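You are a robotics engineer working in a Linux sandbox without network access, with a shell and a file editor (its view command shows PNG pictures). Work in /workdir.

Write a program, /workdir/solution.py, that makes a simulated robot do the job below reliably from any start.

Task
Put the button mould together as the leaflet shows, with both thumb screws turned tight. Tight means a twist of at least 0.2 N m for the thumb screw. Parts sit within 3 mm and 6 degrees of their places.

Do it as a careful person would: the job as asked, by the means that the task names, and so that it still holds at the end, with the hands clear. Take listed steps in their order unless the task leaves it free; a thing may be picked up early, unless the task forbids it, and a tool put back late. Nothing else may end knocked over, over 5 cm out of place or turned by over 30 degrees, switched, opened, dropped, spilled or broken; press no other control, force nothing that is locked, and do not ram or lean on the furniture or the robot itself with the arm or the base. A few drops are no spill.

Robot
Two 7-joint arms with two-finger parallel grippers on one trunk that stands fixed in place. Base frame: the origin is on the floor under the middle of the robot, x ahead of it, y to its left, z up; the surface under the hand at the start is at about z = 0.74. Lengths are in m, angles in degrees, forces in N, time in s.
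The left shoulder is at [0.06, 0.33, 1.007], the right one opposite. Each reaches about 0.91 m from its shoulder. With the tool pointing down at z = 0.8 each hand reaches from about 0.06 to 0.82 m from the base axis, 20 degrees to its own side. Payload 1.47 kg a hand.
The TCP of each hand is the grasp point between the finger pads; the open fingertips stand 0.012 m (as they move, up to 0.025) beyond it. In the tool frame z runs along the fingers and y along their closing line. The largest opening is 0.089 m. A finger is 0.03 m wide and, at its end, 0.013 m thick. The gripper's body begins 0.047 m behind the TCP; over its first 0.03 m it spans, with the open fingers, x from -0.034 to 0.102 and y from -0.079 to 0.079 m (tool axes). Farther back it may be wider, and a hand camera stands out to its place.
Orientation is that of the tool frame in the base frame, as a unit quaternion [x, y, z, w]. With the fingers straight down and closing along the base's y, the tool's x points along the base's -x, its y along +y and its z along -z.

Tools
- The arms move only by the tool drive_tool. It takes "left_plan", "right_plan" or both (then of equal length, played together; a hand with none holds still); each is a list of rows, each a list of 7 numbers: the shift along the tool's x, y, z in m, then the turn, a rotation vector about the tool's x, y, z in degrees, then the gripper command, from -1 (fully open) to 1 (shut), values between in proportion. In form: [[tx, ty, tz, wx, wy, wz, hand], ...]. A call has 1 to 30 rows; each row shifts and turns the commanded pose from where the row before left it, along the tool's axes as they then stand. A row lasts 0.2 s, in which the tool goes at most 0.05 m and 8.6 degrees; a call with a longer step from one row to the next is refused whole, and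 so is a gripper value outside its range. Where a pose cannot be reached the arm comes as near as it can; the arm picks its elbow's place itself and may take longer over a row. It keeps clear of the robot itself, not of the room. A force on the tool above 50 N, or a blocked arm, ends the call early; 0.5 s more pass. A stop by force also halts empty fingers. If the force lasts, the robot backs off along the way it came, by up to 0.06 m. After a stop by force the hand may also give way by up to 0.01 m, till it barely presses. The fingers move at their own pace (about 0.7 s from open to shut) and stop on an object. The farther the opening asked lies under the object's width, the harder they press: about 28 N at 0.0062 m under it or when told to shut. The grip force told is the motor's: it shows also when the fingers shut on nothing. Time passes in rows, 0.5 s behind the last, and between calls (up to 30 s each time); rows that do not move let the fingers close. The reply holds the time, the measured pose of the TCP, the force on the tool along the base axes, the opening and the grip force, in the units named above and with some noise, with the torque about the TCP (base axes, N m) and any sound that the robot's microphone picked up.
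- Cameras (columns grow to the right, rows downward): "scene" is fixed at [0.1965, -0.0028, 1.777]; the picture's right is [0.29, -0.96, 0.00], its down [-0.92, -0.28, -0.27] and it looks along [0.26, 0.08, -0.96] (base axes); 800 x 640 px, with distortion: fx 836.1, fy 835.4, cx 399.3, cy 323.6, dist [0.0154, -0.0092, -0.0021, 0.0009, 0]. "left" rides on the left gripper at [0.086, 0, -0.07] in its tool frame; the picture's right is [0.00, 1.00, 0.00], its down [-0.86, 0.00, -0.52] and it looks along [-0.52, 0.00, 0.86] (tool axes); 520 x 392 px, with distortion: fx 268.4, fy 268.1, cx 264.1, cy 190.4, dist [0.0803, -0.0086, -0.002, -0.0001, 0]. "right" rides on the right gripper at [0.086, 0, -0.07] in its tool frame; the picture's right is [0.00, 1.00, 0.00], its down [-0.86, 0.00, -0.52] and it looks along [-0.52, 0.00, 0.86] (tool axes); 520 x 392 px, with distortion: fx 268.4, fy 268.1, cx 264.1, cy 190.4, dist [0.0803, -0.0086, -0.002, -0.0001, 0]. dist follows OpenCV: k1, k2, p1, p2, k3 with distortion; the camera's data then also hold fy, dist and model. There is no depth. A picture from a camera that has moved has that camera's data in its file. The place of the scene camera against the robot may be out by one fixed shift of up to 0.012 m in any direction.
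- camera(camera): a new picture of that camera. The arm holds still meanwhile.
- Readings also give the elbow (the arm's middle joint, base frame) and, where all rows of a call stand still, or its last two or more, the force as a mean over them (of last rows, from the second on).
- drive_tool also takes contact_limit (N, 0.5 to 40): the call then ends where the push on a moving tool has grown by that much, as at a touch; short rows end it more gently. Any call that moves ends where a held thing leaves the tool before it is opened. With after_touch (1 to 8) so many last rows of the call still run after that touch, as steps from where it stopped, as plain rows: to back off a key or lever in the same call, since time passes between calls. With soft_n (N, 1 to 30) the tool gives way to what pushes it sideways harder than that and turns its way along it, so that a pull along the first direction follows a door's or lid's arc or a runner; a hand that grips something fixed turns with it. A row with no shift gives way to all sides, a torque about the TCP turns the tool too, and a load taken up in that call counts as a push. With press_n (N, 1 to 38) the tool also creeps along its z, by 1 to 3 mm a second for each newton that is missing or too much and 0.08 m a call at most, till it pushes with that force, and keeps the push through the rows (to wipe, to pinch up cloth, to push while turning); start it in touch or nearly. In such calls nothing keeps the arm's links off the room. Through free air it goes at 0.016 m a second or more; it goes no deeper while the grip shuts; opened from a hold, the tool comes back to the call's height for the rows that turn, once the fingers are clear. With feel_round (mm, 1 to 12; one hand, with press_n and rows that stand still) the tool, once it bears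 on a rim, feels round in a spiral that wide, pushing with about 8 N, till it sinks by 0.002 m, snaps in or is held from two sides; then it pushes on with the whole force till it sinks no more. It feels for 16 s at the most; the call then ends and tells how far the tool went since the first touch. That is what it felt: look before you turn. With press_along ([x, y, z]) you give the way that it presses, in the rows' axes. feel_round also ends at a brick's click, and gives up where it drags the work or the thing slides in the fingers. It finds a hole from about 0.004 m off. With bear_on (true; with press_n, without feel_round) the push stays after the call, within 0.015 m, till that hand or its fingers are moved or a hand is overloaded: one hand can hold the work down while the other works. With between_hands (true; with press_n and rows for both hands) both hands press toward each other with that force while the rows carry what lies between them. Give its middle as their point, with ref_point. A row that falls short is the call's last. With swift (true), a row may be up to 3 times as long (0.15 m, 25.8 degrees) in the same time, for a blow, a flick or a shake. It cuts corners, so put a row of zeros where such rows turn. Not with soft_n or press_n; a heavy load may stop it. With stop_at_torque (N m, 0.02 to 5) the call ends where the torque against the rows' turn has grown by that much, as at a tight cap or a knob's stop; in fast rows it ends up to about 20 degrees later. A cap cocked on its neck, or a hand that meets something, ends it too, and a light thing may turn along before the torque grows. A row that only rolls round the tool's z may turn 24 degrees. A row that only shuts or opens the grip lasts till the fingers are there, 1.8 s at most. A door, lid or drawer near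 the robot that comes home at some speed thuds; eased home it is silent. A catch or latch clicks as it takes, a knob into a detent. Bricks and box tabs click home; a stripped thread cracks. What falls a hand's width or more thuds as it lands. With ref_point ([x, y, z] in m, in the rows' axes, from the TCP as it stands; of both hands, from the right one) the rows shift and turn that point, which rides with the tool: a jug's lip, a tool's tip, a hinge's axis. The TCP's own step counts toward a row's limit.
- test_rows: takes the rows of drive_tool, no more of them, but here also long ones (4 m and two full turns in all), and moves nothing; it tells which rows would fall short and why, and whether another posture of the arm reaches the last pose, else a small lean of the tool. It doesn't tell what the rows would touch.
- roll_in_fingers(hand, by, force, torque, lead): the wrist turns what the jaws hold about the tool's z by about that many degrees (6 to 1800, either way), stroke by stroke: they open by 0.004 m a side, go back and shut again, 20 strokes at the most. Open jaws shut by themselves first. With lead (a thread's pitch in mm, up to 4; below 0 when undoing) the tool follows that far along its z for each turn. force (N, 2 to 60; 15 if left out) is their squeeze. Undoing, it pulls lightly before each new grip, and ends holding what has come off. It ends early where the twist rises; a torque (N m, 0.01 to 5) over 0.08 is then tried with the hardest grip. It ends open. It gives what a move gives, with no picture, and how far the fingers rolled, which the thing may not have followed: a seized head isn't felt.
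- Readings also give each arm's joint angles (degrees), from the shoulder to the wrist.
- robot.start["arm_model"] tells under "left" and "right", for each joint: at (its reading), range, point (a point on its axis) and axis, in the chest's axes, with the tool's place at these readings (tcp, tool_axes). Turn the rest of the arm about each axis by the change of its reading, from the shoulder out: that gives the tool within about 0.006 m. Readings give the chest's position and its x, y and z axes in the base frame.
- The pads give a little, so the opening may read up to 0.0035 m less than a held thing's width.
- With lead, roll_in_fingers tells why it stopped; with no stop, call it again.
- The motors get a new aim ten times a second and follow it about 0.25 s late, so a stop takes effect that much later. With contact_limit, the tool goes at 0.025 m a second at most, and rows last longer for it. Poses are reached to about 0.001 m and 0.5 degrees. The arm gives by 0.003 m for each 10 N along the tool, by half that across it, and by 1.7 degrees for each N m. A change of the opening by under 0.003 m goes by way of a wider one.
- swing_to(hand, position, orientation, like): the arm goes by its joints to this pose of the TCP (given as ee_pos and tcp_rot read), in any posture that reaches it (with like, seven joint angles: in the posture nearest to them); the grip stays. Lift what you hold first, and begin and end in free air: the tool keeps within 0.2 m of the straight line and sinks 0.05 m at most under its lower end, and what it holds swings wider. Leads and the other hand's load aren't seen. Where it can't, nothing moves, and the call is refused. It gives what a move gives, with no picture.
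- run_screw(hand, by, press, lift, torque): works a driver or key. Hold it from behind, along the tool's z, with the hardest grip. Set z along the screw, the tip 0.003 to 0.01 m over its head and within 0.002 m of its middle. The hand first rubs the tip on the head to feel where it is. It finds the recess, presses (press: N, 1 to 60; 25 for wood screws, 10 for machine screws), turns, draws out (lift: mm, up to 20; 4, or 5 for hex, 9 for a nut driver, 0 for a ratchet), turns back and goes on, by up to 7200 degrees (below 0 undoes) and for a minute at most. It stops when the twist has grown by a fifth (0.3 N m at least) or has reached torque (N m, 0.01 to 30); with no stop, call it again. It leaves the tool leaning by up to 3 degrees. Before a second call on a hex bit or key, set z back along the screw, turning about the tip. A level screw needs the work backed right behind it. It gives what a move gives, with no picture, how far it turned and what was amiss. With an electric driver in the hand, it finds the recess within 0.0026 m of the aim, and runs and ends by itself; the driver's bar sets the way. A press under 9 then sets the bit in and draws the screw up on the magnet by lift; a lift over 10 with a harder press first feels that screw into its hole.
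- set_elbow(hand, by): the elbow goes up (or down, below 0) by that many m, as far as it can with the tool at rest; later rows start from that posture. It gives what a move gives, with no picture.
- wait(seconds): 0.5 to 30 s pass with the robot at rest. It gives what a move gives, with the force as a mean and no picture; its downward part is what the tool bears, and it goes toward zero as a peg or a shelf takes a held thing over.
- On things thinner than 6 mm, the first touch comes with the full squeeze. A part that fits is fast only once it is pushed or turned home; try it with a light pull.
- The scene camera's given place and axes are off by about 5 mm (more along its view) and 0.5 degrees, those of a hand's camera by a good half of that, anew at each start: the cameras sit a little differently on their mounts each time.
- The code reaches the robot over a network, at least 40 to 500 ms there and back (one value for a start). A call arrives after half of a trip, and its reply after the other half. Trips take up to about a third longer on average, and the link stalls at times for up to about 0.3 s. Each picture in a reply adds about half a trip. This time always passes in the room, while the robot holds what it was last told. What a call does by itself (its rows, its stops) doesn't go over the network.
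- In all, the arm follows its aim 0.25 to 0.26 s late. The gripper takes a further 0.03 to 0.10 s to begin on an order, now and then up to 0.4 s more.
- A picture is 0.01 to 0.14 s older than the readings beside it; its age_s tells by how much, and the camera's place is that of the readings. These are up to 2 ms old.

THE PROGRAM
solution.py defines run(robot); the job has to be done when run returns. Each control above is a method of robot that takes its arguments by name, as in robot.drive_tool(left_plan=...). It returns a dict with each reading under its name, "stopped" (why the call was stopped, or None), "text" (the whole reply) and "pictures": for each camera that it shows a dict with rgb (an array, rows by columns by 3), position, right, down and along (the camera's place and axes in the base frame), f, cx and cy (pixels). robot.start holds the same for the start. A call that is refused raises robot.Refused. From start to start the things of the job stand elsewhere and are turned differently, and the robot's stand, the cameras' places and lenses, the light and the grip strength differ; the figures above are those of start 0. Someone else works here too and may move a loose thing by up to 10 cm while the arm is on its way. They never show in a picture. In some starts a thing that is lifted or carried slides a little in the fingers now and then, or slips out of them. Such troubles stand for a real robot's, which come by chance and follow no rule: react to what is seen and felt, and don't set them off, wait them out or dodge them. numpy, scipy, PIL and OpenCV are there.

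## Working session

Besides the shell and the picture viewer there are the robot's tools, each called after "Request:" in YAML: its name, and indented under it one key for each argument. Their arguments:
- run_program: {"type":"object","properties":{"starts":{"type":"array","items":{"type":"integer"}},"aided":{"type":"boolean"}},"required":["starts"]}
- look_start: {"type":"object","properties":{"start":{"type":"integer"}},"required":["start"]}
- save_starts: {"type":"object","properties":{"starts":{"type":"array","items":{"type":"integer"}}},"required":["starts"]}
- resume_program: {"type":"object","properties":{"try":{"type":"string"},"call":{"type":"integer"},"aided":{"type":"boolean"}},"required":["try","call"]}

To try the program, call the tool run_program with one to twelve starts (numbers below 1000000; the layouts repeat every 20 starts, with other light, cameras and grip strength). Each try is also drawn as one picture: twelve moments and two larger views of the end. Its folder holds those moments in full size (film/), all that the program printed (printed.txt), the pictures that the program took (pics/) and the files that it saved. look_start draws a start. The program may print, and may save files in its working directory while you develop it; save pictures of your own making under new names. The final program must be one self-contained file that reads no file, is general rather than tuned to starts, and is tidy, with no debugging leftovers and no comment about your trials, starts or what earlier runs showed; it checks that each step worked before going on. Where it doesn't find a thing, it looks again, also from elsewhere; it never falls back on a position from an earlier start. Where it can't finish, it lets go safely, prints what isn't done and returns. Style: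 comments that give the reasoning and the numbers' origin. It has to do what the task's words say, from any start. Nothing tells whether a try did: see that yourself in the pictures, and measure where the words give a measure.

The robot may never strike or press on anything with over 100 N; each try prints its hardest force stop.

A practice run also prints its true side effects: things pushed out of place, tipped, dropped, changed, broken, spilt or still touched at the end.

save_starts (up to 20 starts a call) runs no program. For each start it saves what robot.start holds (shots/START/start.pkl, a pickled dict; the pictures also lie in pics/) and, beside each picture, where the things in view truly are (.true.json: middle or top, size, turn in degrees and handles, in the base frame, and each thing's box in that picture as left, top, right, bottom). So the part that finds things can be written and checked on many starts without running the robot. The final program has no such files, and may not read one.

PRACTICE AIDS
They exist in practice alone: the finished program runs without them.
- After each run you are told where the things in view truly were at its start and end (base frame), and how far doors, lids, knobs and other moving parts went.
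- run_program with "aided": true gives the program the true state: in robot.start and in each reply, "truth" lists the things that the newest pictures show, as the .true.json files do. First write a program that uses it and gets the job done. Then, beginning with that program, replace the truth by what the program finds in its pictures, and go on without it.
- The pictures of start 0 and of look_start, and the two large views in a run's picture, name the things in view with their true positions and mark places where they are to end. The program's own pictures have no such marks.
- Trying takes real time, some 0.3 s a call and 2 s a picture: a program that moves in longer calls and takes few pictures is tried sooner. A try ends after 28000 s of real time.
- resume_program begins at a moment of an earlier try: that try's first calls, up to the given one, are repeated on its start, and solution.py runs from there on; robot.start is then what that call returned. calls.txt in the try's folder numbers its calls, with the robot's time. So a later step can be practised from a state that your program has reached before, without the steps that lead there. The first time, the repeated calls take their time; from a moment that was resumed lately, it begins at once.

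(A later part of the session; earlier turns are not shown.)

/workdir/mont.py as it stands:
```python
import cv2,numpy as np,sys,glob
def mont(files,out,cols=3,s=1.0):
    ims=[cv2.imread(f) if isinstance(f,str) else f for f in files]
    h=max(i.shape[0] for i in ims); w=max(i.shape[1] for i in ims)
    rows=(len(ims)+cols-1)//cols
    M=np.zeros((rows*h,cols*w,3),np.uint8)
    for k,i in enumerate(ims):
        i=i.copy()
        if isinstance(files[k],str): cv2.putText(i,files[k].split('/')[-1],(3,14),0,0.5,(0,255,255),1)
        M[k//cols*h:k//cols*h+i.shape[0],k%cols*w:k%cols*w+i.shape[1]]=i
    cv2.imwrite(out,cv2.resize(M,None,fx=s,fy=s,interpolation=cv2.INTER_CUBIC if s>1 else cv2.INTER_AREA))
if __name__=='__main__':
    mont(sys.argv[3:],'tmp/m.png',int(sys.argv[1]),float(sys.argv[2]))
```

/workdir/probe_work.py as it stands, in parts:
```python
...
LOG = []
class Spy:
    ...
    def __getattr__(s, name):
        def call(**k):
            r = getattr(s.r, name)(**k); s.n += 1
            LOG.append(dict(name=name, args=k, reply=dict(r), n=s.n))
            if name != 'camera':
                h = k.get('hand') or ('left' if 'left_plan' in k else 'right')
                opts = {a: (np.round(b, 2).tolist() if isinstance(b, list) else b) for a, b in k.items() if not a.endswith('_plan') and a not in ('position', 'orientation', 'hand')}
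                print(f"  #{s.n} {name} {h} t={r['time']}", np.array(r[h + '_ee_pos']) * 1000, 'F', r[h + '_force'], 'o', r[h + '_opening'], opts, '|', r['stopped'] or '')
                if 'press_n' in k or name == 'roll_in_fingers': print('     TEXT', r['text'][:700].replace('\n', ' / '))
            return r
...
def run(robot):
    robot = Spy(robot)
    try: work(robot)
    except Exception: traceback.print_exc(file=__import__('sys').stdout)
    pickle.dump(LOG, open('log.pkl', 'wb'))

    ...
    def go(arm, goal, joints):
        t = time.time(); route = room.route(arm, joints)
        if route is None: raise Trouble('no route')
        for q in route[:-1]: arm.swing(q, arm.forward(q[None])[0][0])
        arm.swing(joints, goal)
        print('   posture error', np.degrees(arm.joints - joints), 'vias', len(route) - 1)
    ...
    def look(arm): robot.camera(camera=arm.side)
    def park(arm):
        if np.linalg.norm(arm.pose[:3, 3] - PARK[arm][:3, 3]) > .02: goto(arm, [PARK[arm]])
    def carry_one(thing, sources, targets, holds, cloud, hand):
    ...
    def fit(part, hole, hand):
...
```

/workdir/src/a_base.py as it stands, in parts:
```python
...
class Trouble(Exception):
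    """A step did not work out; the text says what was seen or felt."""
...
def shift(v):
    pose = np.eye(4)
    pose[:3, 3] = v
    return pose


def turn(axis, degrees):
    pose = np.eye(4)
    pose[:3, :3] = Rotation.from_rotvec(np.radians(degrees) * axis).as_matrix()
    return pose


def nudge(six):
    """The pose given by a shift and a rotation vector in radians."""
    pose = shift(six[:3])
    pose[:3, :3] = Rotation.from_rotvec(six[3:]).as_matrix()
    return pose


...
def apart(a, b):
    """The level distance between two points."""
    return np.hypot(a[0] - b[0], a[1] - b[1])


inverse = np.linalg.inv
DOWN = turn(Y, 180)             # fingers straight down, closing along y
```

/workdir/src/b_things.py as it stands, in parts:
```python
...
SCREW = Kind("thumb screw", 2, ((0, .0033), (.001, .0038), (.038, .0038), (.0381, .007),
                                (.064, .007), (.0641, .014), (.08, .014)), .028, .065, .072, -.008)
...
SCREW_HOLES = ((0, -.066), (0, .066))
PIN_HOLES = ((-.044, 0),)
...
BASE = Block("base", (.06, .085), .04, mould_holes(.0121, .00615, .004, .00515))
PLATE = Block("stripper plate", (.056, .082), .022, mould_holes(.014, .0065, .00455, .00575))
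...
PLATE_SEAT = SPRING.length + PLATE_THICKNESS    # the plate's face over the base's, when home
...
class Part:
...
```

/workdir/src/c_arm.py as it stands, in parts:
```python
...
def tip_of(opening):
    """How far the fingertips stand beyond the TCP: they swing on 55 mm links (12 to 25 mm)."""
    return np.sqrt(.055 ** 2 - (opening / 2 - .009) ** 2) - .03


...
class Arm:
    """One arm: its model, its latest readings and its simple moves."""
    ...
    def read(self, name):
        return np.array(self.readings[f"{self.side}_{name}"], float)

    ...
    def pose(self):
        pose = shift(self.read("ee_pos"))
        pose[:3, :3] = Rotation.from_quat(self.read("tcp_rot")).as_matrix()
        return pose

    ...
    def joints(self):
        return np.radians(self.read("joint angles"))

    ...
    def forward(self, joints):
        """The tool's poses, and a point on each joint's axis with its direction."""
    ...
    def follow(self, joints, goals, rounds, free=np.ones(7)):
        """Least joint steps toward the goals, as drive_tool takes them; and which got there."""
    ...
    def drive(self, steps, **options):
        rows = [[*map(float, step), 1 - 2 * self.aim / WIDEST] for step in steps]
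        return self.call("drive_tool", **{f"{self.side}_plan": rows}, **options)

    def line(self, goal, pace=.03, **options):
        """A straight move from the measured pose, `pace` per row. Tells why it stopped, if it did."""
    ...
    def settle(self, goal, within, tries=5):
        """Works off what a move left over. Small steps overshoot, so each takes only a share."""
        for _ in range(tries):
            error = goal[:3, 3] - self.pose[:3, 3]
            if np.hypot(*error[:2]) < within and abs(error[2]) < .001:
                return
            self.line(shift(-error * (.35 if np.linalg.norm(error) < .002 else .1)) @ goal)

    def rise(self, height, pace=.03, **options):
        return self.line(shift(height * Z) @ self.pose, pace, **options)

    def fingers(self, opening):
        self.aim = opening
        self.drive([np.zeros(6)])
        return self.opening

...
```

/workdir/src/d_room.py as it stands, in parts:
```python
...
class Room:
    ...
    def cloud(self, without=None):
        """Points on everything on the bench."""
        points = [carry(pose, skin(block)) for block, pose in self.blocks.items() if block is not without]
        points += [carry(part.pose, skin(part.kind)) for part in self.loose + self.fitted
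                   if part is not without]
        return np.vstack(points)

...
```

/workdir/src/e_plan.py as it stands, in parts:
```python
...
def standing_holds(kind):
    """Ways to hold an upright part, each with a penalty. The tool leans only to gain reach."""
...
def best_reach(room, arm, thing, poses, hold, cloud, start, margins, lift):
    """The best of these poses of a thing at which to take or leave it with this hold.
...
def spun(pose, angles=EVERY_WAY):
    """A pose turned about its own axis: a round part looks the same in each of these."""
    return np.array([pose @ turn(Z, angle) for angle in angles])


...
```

View /workdir/tmp/m.png

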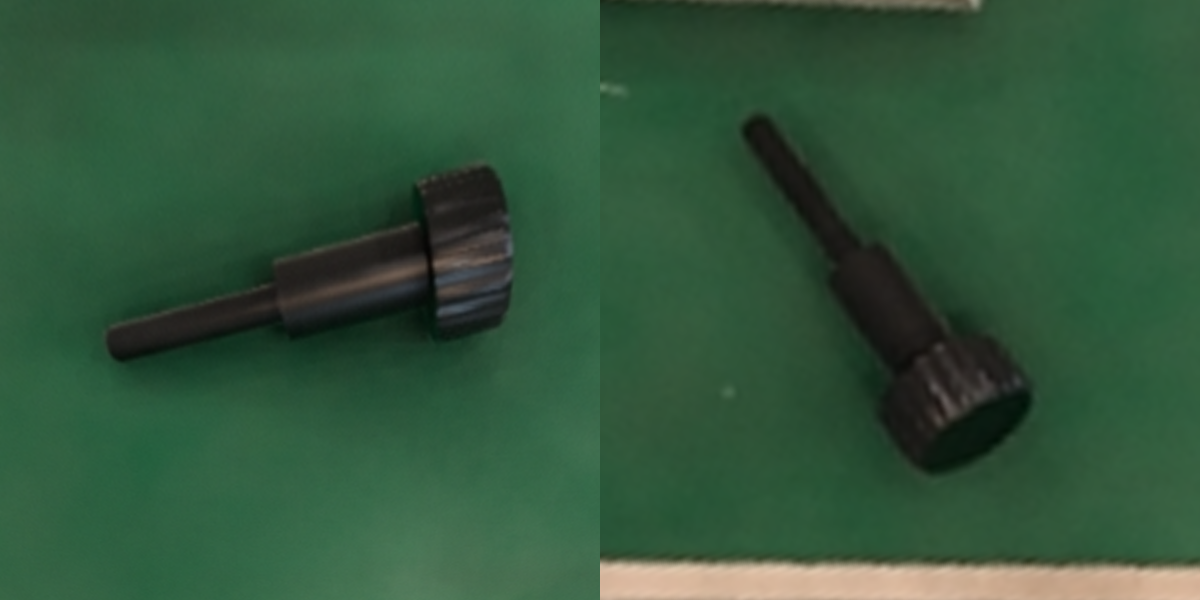

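```bash
cd /workdir; python3 - <<'EOF'
steps='''
    for part, hole in zip(P[:4], [(.024, -.031), (.024, .031), (-.024, -.031), (-.024, .031)]): fit(part, hole, left)
    fit(P[4], PIN_HOLES[0], right)
    for part, hole in zip(P[5:9], [(.04, -.066), (-.04, -.066), (.04, .066), (-.04, .066)]): fit(part, hole, left)
    for part, hole in zip(P[9:13], [(.04, -.066), (-.04, -.066), (.04, .066), (-.04, .066)]): fit(part, hole, left)
    holds = [(0, shift((.01 + tip_of(.007)) * Z) @ turn(Z, a) @ DOWN) for a in (0, 180)]
    seat = room.blocks[BASE] @ shift(PLATE_SEAT * Z)
    arm, leave, hold = carry_one(PLATE, room.blocks[PLATE][None], seat[None], holds, room.cloud(PLATE), right)
    home = seat @ hold; above = shift(.04 * Z) @ home
    arm.line(above); arm.settle(above, .0003); look(arm)
    arm.line(shift(-.001 * Z) @ home, .01, contact_limit=4)
    print('  left over', (arm.pose[:3, 3] - home[:3, 3]) * 1000); look(arm)
    arm.drive([np.zeros(6)] * 4, press_n=8)
    print('  left over', (arm.pose[:3, 3] - home[:3, 3]) * 1000); look(arm)
    if arm.pose[2, 3] - home[2, 3] > .004: raise Trouble('plate not down')
    arm.fingers(leave.opening); arm.load = np.zeros((0, 3)); arm.rise(.02, .007); arm.line(leave.high); look(arm)
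    room.blocks[PLATE] = seat
    for part, hole in zip(P[13:][::-1], SCREW_HOLES):
        fit(part, hole, right)
        arm = right; seat = room.fitted[-1].pose
        reach = best_reach(room, arm, SCREW, spun(seat), next(standing_holds(SCREW))[1], room.cloud(room.fitted[-1]), arm.joints, (.007,), .1)
        arm.fingers(reach.opening); go(arm, reach.high, reach.joints); look(arm)
        near = shift(.025 * Z) @ reach.low; arm.line(near); arm.settle(near, .0004); look(arm)
        arm.line(reach.low, .01, contact_limit=6); arm.settle(reach.low, .0005, 3)
        for k in range(4):
            r = arm.call('roll_in_fingers', hand=arm.side, by=1440, lead=1.25, torque=.3, force=15); look(arm)
            if r['stopped']: break
        arm.fingers(reach.opening); arm.line(reach.high); look(arm)
    park(right)
'''
src=''.join(open('src/'+f).read() for f in ['a_base.py','b_things.py','c_arm.py','d_room.py','e_plan.py'])
src+=open('probe_work.py').read().replace('    STEPS',steps).replace('A1','np.radians(-143)').replace('A2','np.radians(-80)')
open('solution.py','w').write(src)
EOF
cat > fake.py <<'EOF'
"""Kinematic stand-in for the robot, to catch bugs before spending simulator time."""
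import pickle, numpy as np, sys, importlib.util
from scipy.spatial.transform import Rotation
class Refused(Exception): pass
class Fake:
    Refused=Refused
    def __init__(s,S,start):
        s.start=pickle.load(open(f'shots/{start}/start.pkl','rb')); s.S=S
        s.r={k:v for k,v in s.start.items() if k not in('pictures','arm_model')}
        s.arms={h:S.Arm(s,s.r,h) for h in('left','right')}
    def set(s,h,q):
        P=s.arms[h].forward(q[None])[0][0]
        s.r[h+'_ee_pos']=P[:3,3].round(4).tolist(); s.r[h+'_tcp_rot']=Rotation.from_matrix(P[:3,:3]).as_quat().tolist(); s.r[h+'_joint angles']=np.degrees(q).tolist()
    def reply(s): return dict(s.r,stopped=None,text='',pictures={})
    def swing_to(s,hand,position,orientation,like):
        s.set(hand,np.radians(like)); s.r['time']+=3; return s.reply()
    def drive_tool(s,left_plan=None,right_plan=None,**k):
        h='left' if left_plan else 'right'; a=s.arms[h]; P=a.pose; q=a.joints[None]
        rows=left_plan or right_plan; assert len(rows)<=30
        for row in rows:
            assert np.linalg.norm(row[:3])<=.05 and np.linalg.norm(row[3:6])<=8.6,row
            P=P@s.S.nudge(np.r_[row[:3],np.radians(row[3:6])]); q,ok=a.follow(q,P[None],4); assert ok[0]
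        s.set(h,q[0]); s.r[h+'_opening']=(1-row[6])/2*.089; s.r['time']+=.2*len(rows)+.7
        return s.reply()
    def camera(s,camera): return dict(pictures={},stopped=None,text='')
    def roll_in_fingers(s,**k): return dict(s.reply(),stopped='tight')
if __name__=='__main__':
    import solution as S
    S.run(Fake(S,0))
EOF
cd tmp; cd ..; time python3 fake.py | grep -v '^  #' | grep -v 'left over\|TEXT\|hold diff' | head -120; rm -f log.pkl
```

```text
   posture error [0. 0. 0. 0. 0. 0. 0.] vias 0
PLAN core left 1.1 lean 0.0 0.0 0.049 0.035 0.422557732769797 0.08893773533049755
   posture error [0. 0. 0. 0. 0. 0. 0.] vias 0
   posture error [0. 0. 0. 0. 0. 0. 0.] vias 0
PLAN core left 0.8 lean 0.0 0.0 0.049 0.035 0.15978521394842077 0.10084727791885792
   posture error [0. 0. 0. 0. 0. 0. 0.] vias 0
   posture error [ 0.  0.  0.  0. -0.  0.  0.] vias 0
PLAN core left 1.5 lean 0.0 0.0 0.049 0.035 1.6281068121035076 0.6074398750505029
   posture error [0. 0. 0. 0. 0. 0. 0.] vias 0
   posture error [0. 0. 0. 0. 0. 0. 0.] vias 0
PLAN core left 2.5 lean 15.0 15.0 0.049 0.035 1.0556598169194955 0.30472351402136616
   posture error [ 0.  0.  0.  0.  0.  0. -0.] vias 0
   posture error [ 0.  0.  0.  0. -0.  0.  0.] vias 0
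   posture error [0. 0. 0. 0. 0. 0. 0.] vias 0
PLAN locating pin right 9.7 lean 0.0 0.0 0.032 0.015 0.8820094374702365 1.3595806719837504
   posture error [0. 0. 0. 0. 0. 0. 0.] vias 0
   posture error [0. 0. 0. 0. 0. 0. 0.] vias 0
   posture error [0. 0. 0. 0. 0. 0. 0.] vias 0
PLAN pillar left 1.3 lean 0.0 0.0 0.034 0.02 0.24560285719183994 0.2909701673867903
   posture error [ 0.  0.  0.  0.  0.  0. -0.] vias 0
   posture error [0. 0. 0. 0. 0. 0. 0.] vias 0
PLAN pillar left 1.1 lean 0.0 0.0 0.034 0.02 0.2390810287933708 0.25217630109617045
   posture error [0. 0. 0. 0. 0. 0. 0.] vias 0
   posture error [0. 0. 0. 0. 0. 0. 0.] vias 0
PLAN pillar left 1.3 lean 0.0 0.0 0.034 0.02 0.22853267162285218 0.19633861528922528
   posture error [0. 0. 0. 0. 0. 0. 0.] vias 0
   posture error [0. 0. 0. 0. 0. 0. 0.] vias 0
PLAN pillar left 1.0 lean 0.0 0.0 0.034 0.02 0.18386357254569077 0.1614486675049879
   posture error [0. 0. 0. 0. 0. 0. 0.] vias 0
   posture error [0. 0. 0. 0. 0. 0. 0.] vias 0
PLAN spring left 1.5 lean 0.0 0.0 0.043 0.029 0.1725025539994142 1.036477335835933
   posture error [0. 0. 0. 0. 0. 0. 0.] vias 0
   posture error [ 0.  0.  0.  0.  0.  0. -0.] vias 0
PLAN spring left 1.1 lean 0.0 0.0 0.043 0.029 0.13234437940385485 0.844363339566921
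   posture error [ 0.  0.  0.  0. -0.  0. -0.] vias 0
   posture error [0. 0. 0. 0. 0. 0. 0.] vias 0
PLAN spring left 1.2 lean 0.0 0.0 0.043 0.029 0.46160919772158326 1.0464252342240505
   posture error [ 0.  0.  0.  0.  0.  0. -0.] vias 0
   posture error [0. 0. 0. 0. 0. 0. 0.] vias 0
PLAN spring left 1.1 lean 0.0 0.0 0.043 0.029 0.3740773229374559 0.9370229453943688
   posture error [0. 0. 0. 0. 0. 0. 0.] vias 0
   posture error [0. 0. 0. 0. 0. 0. 0.] vias 0
   posture error [0. 0. 0. 0. 0. 0. 0.] vias 0
PLAN stripper plate right 0.2 lean 0.0 0.0 0.028999999999999998 0.015 0.27928209355408984 0.21943969737069582
   posture error [0. 0. 0. 0. 0. 0. 0.] vias 0
   posture error [0. 0. 0. 0. 0. 0. 0.] vias 0
PLAN thumb screw right 3.0 lean 27.299999999999983 54.0 0.05 0.036000000000000004 0.8119123389132861 0.7166396325659524
   posture error [0. 0. 0. 0. 0. 0. 0.] vias 0
   posture error [ 0.  0.  0.  0.  0. -0.  0.] vias 1
   posture error [ 0. -0.  0.  0.  0.  0.  0.] vias 0
PLAN thumb screw right 1.1 lean 27.299999999999983 54.0 0.05 0.036000000000000004 2.093103042564486 0.5275167095067033
   posture error [0. 0. 0. 0. 0. 0. 0.] vias 0
   posture error [0. 0. 0. 0. 0. 0. 0.] vias 0
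   posture error [0. 0. 0. 0. 0. 0. 0.] vias 0
   posture error [0. 0. 0. 0. 0. 0. 0.] vias 0
real	0m35.764s
user	0m34.456s
sys	0m1.180s
```

Request:
run_program:
  starts: [0]
  aided: true

```text
start 0: the program ran to its end; ended at 49 s after 27 calls; force stops 0; side effects: mould core4 is still touched; picture: runs/006_start0/film.png
truly, at the start (base frame, m): guide pillar middle [0.437, 0.333, 0.778], turned 88.0 degrees; copper core middle [0.345, 0.411, 0.773], turned 32.0 degrees; die spring middle [0.567, 0.367, 0.751], turned -17.0 degrees; guide pillar middle [0.436, 0.286, 0.778], turned 88.0 degrees; copper core middle [0.476, 0.418, 0.773], turned 136.0 degrees; die spring middle [0.341, 0.059, 0.751], turned -76.0 degrees; guide pillar middle [0.434, 0.239, 0.778], turned 88.0 degrees; copper core middle [0.565, 0.304, 0.773], turned 81.0 degrees; die spring middle [0.573, 0.195, 0.751], turned -153.0 degrees; guide pillar middle [0.433, 0.192, 0.778], turned 88.0 degrees; copper core middle [0.54, 0.133, 0.773], turned 44.0 degrees; die spring middle [0.328, 0.281, 0.751], turned 146.0 degrees; brass locating pin middle [0.569, 0.005, 0.771], turned 85.0 degrees; stripper plate middle [0.432, -0.311, 0.777], turned -118.0 degrees; thumb screw middle [0.353, 0.189, 0.75], turned -53.0 degrees; thumb screw middle [0.605, -0.181, 0.75], turned 10.0 degrees
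truly, at the end (base frame, m): copper core middle [0.345, 0.411, 0.773], turned 32.0 degrees; die spring middle [0.567, 0.367, 0.751], turned -17.0 degrees; copper core middle [0.476, 0.418, 0.773], turned 136.0 degrees; die spring middle [0.341, 0.059, 0.751], turned -76.0 degrees; copper core middle [0.565, 0.304, 0.773], turned 81.0 degrees; die spring middle [0.573, 0.195, 0.751], turned -153.0 degrees; copper core middle [0.47, -0.043, 0.812], turned 34.0 degrees; brass locating pin middle [0.569, 0.005, 0.771], turned 85.0 degrees; stripper plate middle [0.432, -0.311, 0.777], turned -118.0 degrees; thumb screw middle [0.353, 0.189, 0.75], turned -53.0 degrees; thumb screw middle [0.605, -0.181, 0.75], turned 10.0 degrees; mould block middle [0.451, -0.01, 0.76], turned -90.0 degrees; parts block middle [0.569, 0.005, 0.76], turned -95.0 degrees; plate rest middle [0.432, -0.311, 0.747], turned -118.0 degrees; parts block middle [0.463, 0.262, 0.749], turned -92.0 degrees; leaflet middle [0.819, 0.016, 0.873], turned -78.0 degrees
 the row's line, as far along as the tool got
  left over 19.69999999999994
  #25 drive_tool left t=47.5 [470.5 -43.8 833.5] F [1.6, -4.5, 4.7] o 0.0273 {'press_n': 10, 'feel_round': 4, 'press_along': [0.0, 0.0, 1.0]} | 
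     TEXT time: 47.5 / left_ee_pos: [0.4705, -0.0438, 0.8335] / left_tcp_rot: [0.496, 0.868, -0.002, -0.004] / left_force: [1.6, -4.5, 4.7] / left_mean force: [-0.01, -0.79, 5.29] / left_ft_torque: [-0.11, -0.13, -0.08] / left_opening: 0.0273 / left_gripper_force: 27.4 / left_joint angles: [42.5, 25.3, -0.3, 106.2, 0.6, 48.9, 162.3] / left_elbow: [0.1858, 0.2135, 1.2508] / right_ee_pos: [0.3301, -0.4202, 1.0802] / right_tcp_rot: [1.0, 0.001, -0.002, 0.0] / right_force: [0.2, -0.4, -0.4] / right_mean force: [0.0, 0.06, 0.01] / right_ft_torque: [-0.05, 0.01, 0.0] / right_opening: 0.0887 / right_gripper_force: 0.1 / right_joint angles: [-18.0, -37.5, -0.3, 131.1, -0.2, 86.6, -18.3] / right_elbow: [-0.0712, -0.2862, 1.2716] / left joints allo
  left over 17.39999999999997
  #26 drive_tool left t=49.0 [470.3 -43.7 833.5] F [1.7, -2.8, 6.0] o 0.0273 {'press_n': 8, 'press_along': [0.0, 0.0, 1.0]} | 
     TEXT time: 49.0 / left_ee_pos: [0.4703, -0.0437, 0.8335] / left_tcp_rot: [0.496, 0.868, -0.002, -0.004] / left_force: [1.7, -2.8, 6.0] / left_mean force: [1.37, -3.56, 5.1] / left_ft_torque: [-0.09, -0.1, -0.04] / left_opening: 0.0273 / left_gripper_force: 27.9 / left_joint angles: [42.5, 25.3, -0.4, 106.2, 0.6, 48.9, 162.3] / left_elbow: [0.1894, 0.214, 1.2526] / right_ee_pos: [0.3301, -0.4202, 1.0802] / right_tcp_rot: [1.0, 0.001, -0.002, 0.0] / right_force: [0.0, 0.0, 1.0] / right_mean force: [-0.16, -0.17, 0.06] / right_ft_torque: [0.0, -0.01, 0.01] / right_opening: 0.0887 / right_gripper_force: 0.1 / right_joint angles: [-18.0, -37.5, -0.3, 131.1, -0.2, 86.6, -18.3] / right_elbow: [-0.0712, -0.2862, 1.2716] / left joints allow a
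  left over [ 5.84 -4.16 17.4 ]
Traceback (most recent call last):
  File "solution.py", line 627, in run
    try: work(robot)
         ~~~~^^^^^^^
  File "solution.py", line 704, in work
    for part, hole in zip(P[:4], [(.024, -.031), (.024, .031), (-.024, -.031), (-.024, .031)]): fit(part, hole, left)
                                                                                                ~~~^^^^^^^^^^^^^^^^^^
  File "solution.py", line 698, in fit
    if arm.pose[2, 3] - home[2, 3] > .004: raise Trouble('not in')
                                           ^^^^^^^^^^^^^^^^^^^^^^^
<run_path>.Trouble: not in
```

```bash
cd /workdir; cut -c1-260 runs/006_start0/printed.txt | head -60; python3 - <<'EOF'
import pickle
L=pickle.load(open('/workdir/runs/006_start0/log.pkl','rb'))
for e in L:
    if 'feel_round' in e['args']: print(e['reply']['text'][650:]); print([k for k in e['reply']])
EOF
python3 mont.py 3 1 $(ls runs/006_start0/pics/*left.png | tail -5)
```

```text
  #1 swing_to right t=3.5 [ 329.7 -420.1 1080.1] F [0.5, -0.2, 0.0] o 0.0887 {'like': [-18.48, -37.79, 0.0, 131.37, -0.0, 86.42, -18.46]} | 
   posture error [ 0.38  0.19 -0.3  -0.17 -0.1   0.28  0.26] vias 0
PLAN core left 1.1 lean 0.0 0.0 0.049 0.035 0.42273226569499645 0.08893773533049755
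  #2 drive_tool left t=5.8 [ 487.7  369.2 1004.5] F [0.3, -1.0, -0.9] o 0.049 {} | 
  #3 swing_to left t=8.4 [539.9 132.3 921.1] F [0.4, -0.5, 0.3] o 0.049 {'like': [22.34, 11.84, 0.0, 110.12, -0.0, 58.04, 157.32]} | 
   posture error [-3.24 -0.04  3.6  -0.02 -1.    0.06  0.68] vias 0
  #5 drive_tool left t=10.0 [539.1 133.1 838.1] F [0.4, -0.5, 0.5] o 0.049 {} | 
  #6 drive_tool left t=10.9 [539.9 133.8 836.7] F [0.0, 0.4, 0.4] o 0.049 {} | 
  #7 drive_tool left t=11.8 [539.9 132.9 837.6] F [0.1, -0.5, -0.2] o 0.049 {} | 
  #9 drive_tool left t=14.6 [541.5 133.7 795.1] F [-0.7, -0.9, -0.2] o 0.049 {'contact_limit': 8} | 
  #10 drive_tool left t=15.5 [540.7 132.1 795.6] F [-0.7, 0.0, 0.0] o 0.049 {} | 
  #11 drive_tool left t=16.4 [539.8 132.9 795.6] F [-0.1, 0.0, -0.2] o 0.049 {} | 
  #12 drive_tool left t=17.7 [540.3 133.4 796.1] F [0.7, 1.2, 0.0] o 0.0273 {} | 
  hold diff [ 0.07  0.49 -0.28]
  #13 drive_tool left t=19.2 [539.2 133.2 827.1] F [0.3, 1.2, -2.0] o 0.0273 {} | 
  #14 drive_tool left t=20.8 [538.8 132.1 919.6] F [-0.5, -0.9, -2.9] o 0.0273 {} | 
  #16 swing_to left t=22.4 [464.2 -39.6 921.3] F [-0.6, 0.9, -2.5] o 0.0273 {'like': [42.44, 17.19, 0.0, 102.78, -0.0, 60.04, 162.41]} | 
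   posture error [-0.14 -0.09  0.2   0.02 -0.1   0.06  0.39] vias 0
  #17 drive_tool left t=23.8 [462.1 -40.7 839.9] F [-0.5, -0.1, -3.0] o 0.0273 {} | 
  #18 drive_tool left t=24.7 [465.1 -39.3 839.9] F [-0.6, 0.4, -1.9] o 0.0273 {} | 
  #19 drive_tool left t=25.6 [466.  -39.1 842.2] F [-0.3, 0.0, -1.8] o 0.0273 {} | 
  #20 drive_tool left t=26.6 [465.  -39.4 842.2] F [0.1, 0.0, -2.0] o 0.0273 {} | 
  #21 drive_tool left t=27.5 [464.9 -39.3 841.4] F [0.5, -0.4, -3.2] o 0.0273 {} | 
  #22 drive_tool left t=28.4 [463.9 -39.7 841.6] F [-0.7, 0.2, -3.2] o 0.0273 {} | 
  #24 drive_tool left t=30.2 [463.7 -39.2 835.8] F [0.1, -0.5, -2.1] o 0.0273 {'contact_limit': 4} | stopped in row 2 (left hand): the force on the tool changed by as much as was asked; the commanded pose now lies on the row's line, as far along as the tool go
  left over 19.69999999999994
  #25 drive_tool left t=47.5 [470.5 -43.8 833.5] F [1.6, -4.5, 4.7] o 0.0273 {'press_n': 10, 'feel_round': 4, 'press_along': [0.0, 0.0, 1.0]} | 
     TEXT time: 47.5 / left_ee_pos: [0.4705, -0.0438, 0.8335] / left_tcp_rot: [0.496, 0.868, -0.002, -0.004] / left_force: [1.6, -4.5, 4.7] / left_mean force: [-0.01, -0.79, 5.29] / left_ft_torque: [-0.11, -0.13, -0.08] / left_opening: 0.0273 / left_gripper_fo
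  left over 17.39999999999997
  #26 drive_tool left t=49.0 [470.3 -43.7 833.5] F [1.7, -2.8, 6.0] o 0.0273 {'press_n': 8, 'press_along': [0.0, 0.0, 1.0]} | 
     TEXT time: 49.0 / left_ee_pos: [0.4703, -0.0437, 0.8335] / left_tcp_rot: [0.496, 0.868, -0.002, -0.004] / left_force: [1.7, -2.8, 6.0] / left_mean force: [1.37, -3.56, 5.1] / left_ft_torque: [-0.09, -0.1, -0.04] / left_opening: 0.0273 / left_gripper_force
  left over [ 5.84 -4.16 17.4 ]
Traceback (most recent call last):
  File "solution.py", line 627, in run
    try: work(robot)
         ~~~~^^^^^^^
  File "solution.py", line 704, in work
    for part, hole in zip(P[:4], [(.024, -.031), (.024, .031), (-.024, -.031), (-.024, .031)]): fit(part, hole, left)
                                                                                                ~~~^^^^^^^^^^^^^^^^^^
  File "solution.py", line 698, in fit
    if arm.pose[2, 3] - home[2, 3] > .004: raise Trouble('not in')
                                           ^^^^^^^^^^^^^^^^^^^^^^^
<run_path>.Trouble: not in
elbow: [-0.0712, -0.2862, 1.2716]
left joints allow a turn about the tool's z of: [360.0, -20.0]
the left tool went since the first touch: [0.0059, -0.0035, -0.0022]
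chest position: [-0.0001, -0.0, 1.0071]
chest axes: [[1.0, 0.0, 0.0], [0.0, 1.0, 0.0001], [0.0, -0.0001, 1.0]]
['stopped', 'text', 'time', 'left_ee_pos', 'left_tcp_rot', 'left_force', 'left_mean force', 'left_ft_torque', 'left_opening', 'left_gripper_force', 'left_joint angles', 'left_elbow', 'right_ee_pos', 'right_tcp_rot', 'right_force', 'right_mean force', 'right_ft_torque', 'right_opening', 'right_gripper_force', 'right_joint angles', 'right_elbow', "left joints allow a turn about the tool's z of", 'the left tool went since the first touch', 'chest position', 'chest axes', 'truth', 'pictures']
```

View /workdir/tmp/m.png

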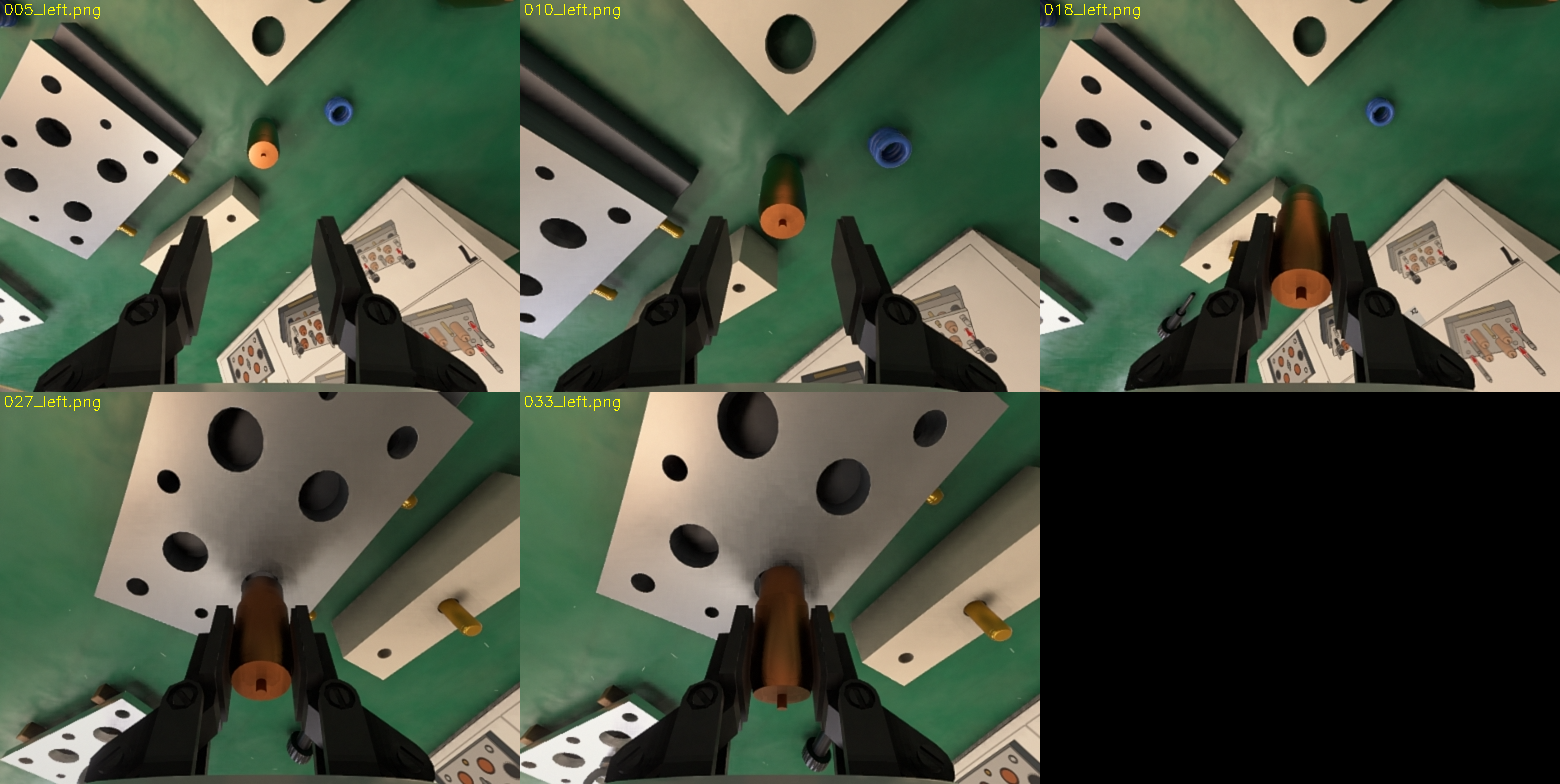

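```bash
cd /workdir; python3 geo1.py; python3 - <<'EOF'
import pickle,numpy as np
np.set_printoptions(suppress=True,precision=4,linewidth=200)
L=pickle.load(open('/workdir/runs/006_start0/log.pkl','rb'))
for e in L:
    if e['name']=='camera':
        print(e['n'],[(t['name'],t['centre'],t['tilt'],t['size']) for t in e['reply']['truth'] if 'mould' in t['name'] or (t['name']=='copper core' and t['centre'][1]<.2) or t['name'] in('leaflet','plate rest')])
L=pickle.load(open('/workdir/runs/003_start0/log.pkl','rb'))
for r in L:
    if not r['pictures']: last=r
    else: 
        h=list(r['pictures'])[0]
        if h!='scene': print(h,last[h+'_ee_pos'],last[h+'_tcp_rot'],r['pictures'][h]['position'])
EOF
ls runs/006_start0; cat runs/006_start0/*.json | head -30
```

```text
10 0.41595982284954736 [ 3.0770e+01  2.3840e+01  1.1690e+01  6.5540e+01  3.9760e+01  5.4900e+00
  6.5590e+01  3.2200e+00 -4.3670e+01  4.4000e+00  4.4042e+02 -8.5900e+00
  7.7932e+02 -4.1600e+00  1.1600e+00 -3.9000e-01 -5.5000e+00  5.0000e-01
  1.7100e+00  3.3500e+00]
6 0.11971470285565428 [ 3.0920e+01  2.3940e+01  1.2060e+01  6.5870e+01  3.9910e+01  6.1100e+00
  6.5860e+01  4.0000e+00 -4.3890e+01  5.1400e+00  4.4052e+02 -8.5600e+00
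  7.7965e+02  2.4900e+00  6.5000e-01 -4.6000e-01 -6.6800e+00 -1.5000e+00
  5.5500e+00 -2.1600e+00]
4 0.12106659449190285 [ 3.0930e+01  2.3950e+01  1.2060e+01  6.5880e+01  3.9920e+01  6.1100e+00
  6.5860e+01  4.0200e+00 -4.3900e+01  5.1400e+00  4.4052e+02 -8.5600e+00
  7.7966e+02  2.4700e+00  6.6000e-01 -4.3000e-01 -6.7300e+00 -1.4400e+00
  5.4900e+00 -2.1500e+00]
3 0.11862430578793481 [ 3.0930e+01  2.3950e+01  1.2060e+01  6.5870e+01  3.9920e+01  6.1100e+00
  6.5860e+01  4.0100e+00 -4.3900e+01  5.1400e+00  4.4052e+02 -8.5600e+00
  7.7967e+02  2.4300e+00  6.7000e-01 -4.2000e-01 -6.7300e+00 -1.4200e+00
  5.4400e+00 -2.1600e+00]
2 0.11609499515878943 [ 3.0920e+01  2.3950e+01  1.2060e+01  6.5870e+01  3.9920e+01  6.1100e+00
  6.5850e+01  4.0100e+00 -4.3900e+01  5.1300e+00  4.4052e+02 -8.5600e+00
  7.7968e+02  2.4100e+00  6.9000e-01 -4.2000e-01 -6.7200e+00 -1.4000e+00
  5.3600e+00 -2.2200e+00]
2 0.1163713666811259 [ 3.0920e+01  2.3950e+01  1.2060e+01  6.5870e+01  3.9920e+01  6.1100e+00
  6.5850e+01  4.0100e+00 -4.3900e+01  5.1300e+00  4.4052e+02 -8.5600e+00
  7.7968e+02  2.4100e+00  6.9000e-01 -4.2000e-01 -6.7200e+00 -1.4000e+00
  5.3600e+00 -2.2200e+00]
sd [0.022 0.019 0.01  0.042 0.029 0.008 0.044 0.011 0.034 0.013 0.011 0.012
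 0.065 0.372 0.033 0.061 0.072 0.224 0.198 0.322]
[-0.    0.03  0.05  0.06] 0.09828667882160631
[-0.06 -0.07  0.05 -0.32] 0.08428423150390792
[-0.06  0.06  0.05  1.25] 0.1429128368388266
[ 0.05  0.05 -0.13 -0.16] 0.08892986447463277
[ 0.01  0.01  0.06 -0.84] 0.10933092733575922
plate [  13.93    6.47    4.55    5.75  431.99 -309.68  761.79 -481.04] 0.07771802885587595
4 [('copper core', [0.54, 0.133, 0.773], 0, [0.027, 0.027, 0.067])]
8 [('copper core', [0.54, 0.133, 0.773], 0, [0.027, 0.027, 0.067])]
15 [('copper core', [0.539, 0.132, 0.897], 0, [0.027, 0.027, 0.067])]
23 [('copper core', [0.464, -0.039, 0.819], 0, [0.027, 0.027, 0.067])]
27 [('copper core', [0.47, -0.043, 0.812], 19, [0.027, 0.027, 0.067])]
right [0.4596, -0.0009, 0.9469] [0.0, 1.0, 0.0, 0.0] [0.3739 0.0006 1.0166]
right [0.4594, -0.0, 0.8523] [0.0, 1.0, 0.0, 0.0] [0.3736 0.0014 0.9219]
right [0.4604, -0.0001, 0.85] [0.001, 0.976, 0.0, 0.216] [0.3534 0.0018 0.8768]
right [0.44, 0.0215, 0.8703] [-0.5, 0.866, -0.002, 0.0] [ 0.3969 -0.0512  0.9401]
right [0.442, -0.0214, 0.8716] [0.499, 0.866, 0.0, -0.002] [0.3994 0.0545 0.9413]
right [0.4567, -0.3091, 0.8681] [-0.001, 1.0, -0.001, 0.003] [ 0.3705 -0.3076  0.9372]
right [0.6329, -0.1823, 0.8002] [-0.001, 1.0, 0.001, -0.003] [ 0.5474 -0.1809  0.8701]
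left [0.4609, 0.2731, 0.8809] [0.0, 1.0, 0.0, 0.0] [0.3744 0.273  0.9507]
left [0.5661, 0.3016, 0.8495] [0.0, 1.0, 0.0, 0.0] [0.4797 0.3017 0.9194]
left [0.5643, 0.3036, 0.8493] [0.0, 1.0, 0.0, 0.0] [0.478  0.3039 0.9191]
calls.txt
film
film.png
log.pkl
pics
printed.txt
solution.pycat: 'runs/006_start0/*.json': No such file or directory
```

```bash
cd /workdir; python3 - <<'EOF'
import pickle,numpy as np,glob
from scipy.spatial.transform import Rotation as Rot
np.set_printoptions(suppress=True,precision=2,linewidth=200)
def show(tag,h,r,p):
    R=Rot.from_quat(r[h+'_tcp_rot']); t=np.array(r[h+'_ee_pos'])
    C=np.array([p['right'],p['down'],p['along']]).T
    d=np.array(p['position'])-t-R.apply([.086,0,-.07])
    rel=(R.inv()*Rot.from_matrix(C))
    nom=Rot.from_matrix(np.array([[0,1,0],[-.8572,0,-.515],[-.515,0,.8572]]).T)
    print(tag,h,t*1000,'yaw',round(np.degrees(np.arctan2(*R.apply([-1,0,0])[1::-1]))),'world',d*1000,'tool',R.inv().apply(d)*1000,'rot',(rel*nom.inv()).as_rotvec(degrees=True),p['age_s'])
for f in ['003','005']:
    L=pickle.load(open(f'/workdir/runs/{f}_start0/log.pkl','rb'))
    for r in L:
        if not r['pictures']: last=r
        else:
            h=list(r['pictures'])[0]
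            if h!='scene': show(f,h,last,r['pictures'][h])
for e in pickle.load(open('/workdir/runs/006_start0/log.pkl','rb')):
    r=e['reply']
    if not r['pictures']: last=r
    else: h=list(r['pictures'])[0]; show('006',h,last,r['pictures'][h]); p=r['pictures'][h]
print({k:v for k,v in p.items() if k!='rgb'})
for s in range(8):
    r=pickle.load(open(f'shots/{s}/start.pkl','rb'))
    for h in('left','right'): show(s,h,r,r['pictures'][h])
EOF
```

```text
003 right [459.6  -0.9 946.9] yaw 0 world [ 0.3  1.5 -0.3] tool [-0.3  1.5  0.3] rot [ 0.06 -0.2   0.01] 0.035
003 right [459.4  -0.  852.3] yaw 0 world [ 0.2  1.4 -0.4] tool [-0.2  1.4  0.4] rot [ 0.05 -0.18  0.02] 0.03
003 right [460.4  -0.1 850. ] yaw 0 world [ 0.51  1.7  -0.37] tool [-0.3   1.7   0.55] rot [ 0.01 -0.11  0.09] 0.017
003 right [440.   21.5 870.3] yaw 60 world [ 0.04  1.54 -0.37] tool [-1.35  0.74  0.37] rot [ 0.11 -0.11  0.12] 0.028
003 right [442.  -21.4 871.6] yaw -60 world [ 0.28  1.64 -0.6 ] tool [1.27 1.07 0.6 ] rot [-0.05 -0.28  0.1 ] 0.018
003 right [ 456.7 -309.1  868.1] yaw 0 world [ 0.22  1.53 -0.38] tool [-0.22  1.53  0.38] rot [ 0.04 -0.11  0.1 ] 0.029
003 right [ 632.9 -182.3  800.2] yaw 0 world [ 0.08  1.71 -0.61] tool [-0.09  1.71  0.62] rot [ 0.09 -0.27  0.07] 0.037
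003 left [460.9 273.1 880.9] yaw 0 world [-0.5 -0.1 -0.2] tool [ 0.5 -0.1  0.2] rot [ 0.09 -0.23  0.03] 0.024
003 left [566.1 301.6 849.5] yaw 0 world [-0.4  0.1 -0.1] tool [0.4 0.1 0.1] rot [ 0.08 -0.25  0.04] 0.015
003 left [564.3 303.6 849.3] yaw 0 world [-0.3  0.3 -0.2] tool [0.3 0.3 0.2] rot [ 0.1  -0.2   0.06] 0.023
005 left [564.7 304.  843.4] yaw -180 world [-0.08  0.13  0.04] tool [-0.08 -0.13 -0.04] rot [-0.02 -0.01  0.06] 0.028
005 left [563.8 303.6 803.4] yaw 180 world [-0.29 -0.11 -0.15] tool [-0.29  0.11  0.15] rot [-0.04 -0.06  0.16] 0.035
005 left [550.5  74.  989.7] yaw -151 world [-0.02  0.23 -0.46] tool [ 0.08 -0.21  0.46] rot [-0.11 -0.17  0.09] 0.027
005 right [474.1  19.3 964.7] yaw 30 world [ 0.25  1.54 -0.62] tool [-0.54  1.21  1.03] rot [ 0.08 -0.19  0.02] 0.042
005 left [432.2 192.5 857.8] yaw 90 world [-0.02 -0.01 -0.08] tool [0.01 0.02 0.08] rot [-0.01 -0.08  0.16] 0.022
005 left [433.  190.9 817.8] yaw 90 world [ 0.08 -0.21  0.02] tool [ 0.21 -0.08 -0.02] rot [-0.07 -0.07  0.14] 0.032
005 left [552.6  72.7 971.4] yaw -150 world [ 0.32  0.32 -0.3 ] tool [ 0.43 -0.12  0.31] rot [-0.09 -0.22  0.12] 0.026
005 right [474.1  19.3 964.7] yaw 30 world [ 0.25  1.44 -0.52] tool [-0.55  1.12  0.92] rot [ 0.09 -0.19  0.02] 0.035
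005 left [572.5 195.6 812. ] yaw 179 world [ 0.27  0.32 -0.18] tool [ 0.27 -0.32  0.18] rot [-0.04 -0.03  0.09] 0.047
005 left [572.3 195.4 771.7] yaw 179 world [ 0.27  0.12 -0.18] tool [ 0.27 -0.12  0.18] rot [-0.05 -0.06  0.12] 0.017
005 left [554.   72.3 960.5] yaw -150 world [ 0.32  0.39 -0.21] tool [ 0.47 -0.18  0.22] rot [-0.09 -0.15  0.16] 0.034
005 right [474.1  19.2 964.7] yaw 30 world [ 0.15  1.44 -0.52] tool [-0.48  1.17  0.87] rot [ 0.1  -0.19  0.03] 0.029
006 left [539.9 132.3 921.1] yaw -45 world [-0.57  0.59 -0.37] tool [0.82 0.02 0.37] rot [ 0.04 -0.25  0.13] 0.026
006 left [539.9 132.9 837.6] yaw -45 world [-0.17  0.29 -0.07] tool [0.32 0.09 0.07] rot [ 0.02 -0.25  0.09] 0.038
006 left [538.8 132.1 919.6] yaw -45 world [-0.21  0.25 -0.36] tool [0.33 0.03 0.36] rot [-0.09 -0.31 -0.04] 0.045
006 left [463.9 -39.7 841.6] yaw -60 world [ 0.32  0.13 -0.25] tool [-0.04  0.34  0.25] rot [ 0.04 -0.17  0.14] 0.025
006 left [470.3 -43.7 833.5] yaw -59 world [-0.27  0.34 -0.22] tool [ 0.43 -0.05  0.23] rot [-0.04 -0.24  0.04] 0.016
{'position': array([0.43, 0.03, 0.9 ]), 'right': array([ 0.86,  0.51, -0.01]), 'down': array([ 0.44, -0.74,  0.51]), 'along': array([ 0.26, -0.45, -0.86]), 'f': 268.4, 'cx': 264.1, 'cy': 190.4, 'fy': 268.1, 'dist': array([ 0.08, -0.01, -0.  , -0.  ,  0.  ]), 'model': 'radial', 'age_s': 0.016}
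0 left [ 487.7  369.3 1004.5] yaw 0 world [-0.1  0.  -0.1] tool [0.1 0.  0.1] rot [ 0.07 -0.23  0.04] 0.015
0 right [ 454.6  -86.5 1049.6] yaw 0 world [ 0.5  1.4 -0.4] tool [-0.5  1.4  0.4] rot [ 0.06 -0.19  0.02] 0.031
1 left [ 449.5  288.3 1046.3] yaw 0 world [-0.1 -0.1 -0.2] tool [ 0.1 -0.1  0.2] rot [ 0.02 -0.13 -0.15] 0.023
1 right [ 459.4  -56.7 1010.9] yaw 0 world [ 0.6 -1.1 -0.2] tool [-0.6 -1.1  0.2] rot [ 0.03 -0.1  -0.16] 0.034
2 left [ 440.6  458.6 1091.5] yaw 0 world [-0.2 -0.3  0. ] tool [ 0.2 -0.3 -0. ] rot [ 0.02 -0.12 -0.02] 0.102
2 right [ 459.7   53.9 1028.7] yaw 0 world [-1.1  0.8 -0.2] tool [1.1 0.8 0.2] rot [-0.01 -0.14  0.  ] 0.105
3 left [ 387.8  367.1 1085.8] yaw 0 world [-0.4 -0.2 -0.1] tool [ 0.4 -0.2  0.1] rot [ 0.05 -0.17 -0.06] 0.048
3 right [504.3 -17.2 999.5] yaw 0 world [-0.1 -1.2 -0.4] tool [ 0.1 -1.2  0.4] rot [ 0.04 -0.17 -0.06] 0.046
4 left [ 395.7  240.2 1087.1] yaw 0 world [-0.2 -0.1 -0.2] tool [ 0.2 -0.1  0.2] rot [ 0.03 -0.15 -0.07] 0.033
4 right [ 377.1 -105.7 1093.9] yaw 0 world [ 0.5  0.9 -0.4] tool [-0.5  0.9  0.4] rot [ 0.01 -0.15 -0.05] 0.029
5 left [ 445.   451.4 1090.6] yaw 0 world [-0.3  0.  -0.2] tool [0.3 0.  0.2] rot [-0.04 -0.13 -0.02] 0.017
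5 right [ 462.3   22.  1069.2] yaw 0 world [ 0.9  0.4 -0.6] tool [-0.9  0.4  0.6] rot [-0.03 -0.12 -0.02] 0.025
6 left [ 406.   357.  1098.1] yaw 0 world [-0.4 -0.1 -0. ] tool [ 0.4 -0.1  0. ] rot [ 0.06 -0.11 -0.01] 0.044
6 right [509.1  -8.3 990.9] yaw 0 world [-1.8 -0.1 -0.4] tool [ 1.8 -0.1  0.4] rot [ 0.02 -0.12 -0.02] 0.039
7 left [ 409.6  342.7 1040.7] yaw 0 world [-0.6  0.2 -0.2] tool [0.6 0.2 0.2] rot [ 0.04 -0.07 -0.06] 0.078
7 right [ 462.7   11.1 1027.5] yaw 0 world [ 0.8  0.9 -0.1] tool [-0.8  0.9  0.1] rot [ 0.03 -0.11 -0.06] 0.077
```

```bash
cd /workdir; python3 - <<'EOF'
steps='''
    room.blocks[BASE] = shift((.4403, -.0101, .78))
    def truth(arm):
        r = robot.camera(camera=arm.side); p = arm.pose[:3, 3]
        t = min(r['truth'], key=lambda t: np.linalg.norm(np.array(t['centre']) - p))
        return t['name'], (np.array(t['centre']) - p) * 1000, t['tilt']
    def study(part, hole, hand):
        kind = part.kind; seat = room.seat(kind, hole)
        arm, leave, hold = carry_one(kind, spun(part.pose), spun(seat), list(standing_holds(kind))[:1], room.cloud(part), hand)
        home = leave.thing @ hold; rim = shift(-kind.seat * Z) @ home
        def level(goal, within=.00025):
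            for k in range(7):
                e = goal[:3, 3] - arm.pose[:3, 3]
                if np.hypot(*e[:2]) < within and abs(e[2]) < .0012: break
                if abs(e[2]) < .0012: e[2] = 0
                g = goal.copy(); g[:3, 3] = arm.pose[:3, 3] + e * (.6 if np.linalg.norm(e) < .0015 else .9); arm.line(g)
            return k
        arm.line(shift(.008 * Z) @ rim)
        for how, dx, dy in [('A', 0, 0), ('A', 0, 0), ('A', .7, 0), ('A', -.7, 0), ('A', 0, .7), ('A', 0, -.7), ('B', 1.2, 0), ('B', -1.2, 0), ('B', 0, 1.2), ('B', 0, -1.2), ('C', 0, 1.5), ('C', 1.5, 0), ('C', -1.5, -1.5)]:
            goal = rim @ shift((dx / 1000, dy / 1000, -.003)); n = level(goal); before = (inverse(rim) @ arm.pose)[:3, 3] * 1000; t0 = LOG[-1]['reply'].get('time', 0)
            if how == 'A': arm.rise(-.011, .011, contact_limit=6)
            if how == 'B': arm.drive([np.zeros(6)] * 4, press_n=5)
            if how == 'C': arm.drive([np.zeros(6)] * 2, press_n=3, feel_round=3)
            after = (inverse(rim) @ arm.pose)[:3, 3] * 1000; r = LOG[-1]['reply']
            print('TRY', kind.name, how, dx, dy, 'n', n, 'before', before, 'after', after, 'F', arm.read('force'), 'dt', round(r['time'] - t0, 1), truth(arm) if how != 'A' else '')
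            arm.rise(after[2] / 1000 + .004, .008)
        for k in range(4):
            level(shift(.003 * Z) @ rim); arm.drive([np.zeros(6)] * 8, press_n=6); after = (inverse(rim) @ arm.pose)[:3, 3] * 1000
            print('TRY last', after, arm.read('force'))
            if after[2] > 8: break
            arm.rise(.004)
        arm.drive([np.zeros(6)] * 5, press_n=12); print('TRY home', (inverse(rim) @ arm.pose)[:3, 3] * 1000, arm.read('force'), truth(arm))
        arm.fingers(leave.opening); arm.load = np.zeros((0, 3)); print('TRY open', (inverse(rim) @ arm.pose)[:3, 3] * 1000, arm.read('force'))
        arm.rise(.02, .007); arm.line(leave.high); print('TRY', [t for t in robot.camera(camera=arm.side)['truth'] if apart(t['centre'], seat[:3, 3]) < .01])
        room.loose.remove(part); room.fitted.append(Part(kind, seat))
    study(P[0], (.024, -.031), left)
    study(P[5], (-.04, .066), left)
    study(P[4], PIN_HOLES[0], right)
'''
src=''.join(open('src/'+f).read() for f in ['a_base.py','b_things.py','c_arm.py','d_room.py','e_plan.py'])
src+=open('probe_work.py').read().replace('    STEPS',steps).replace('A1','np.radians(-143)').replace('A2','np.radians(-80)').replace("if 'press_n' in k or name","if name")
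open('solution.py','w').write(src)
EOF
python3 -c "import solution"
```

```text
(no output)
```

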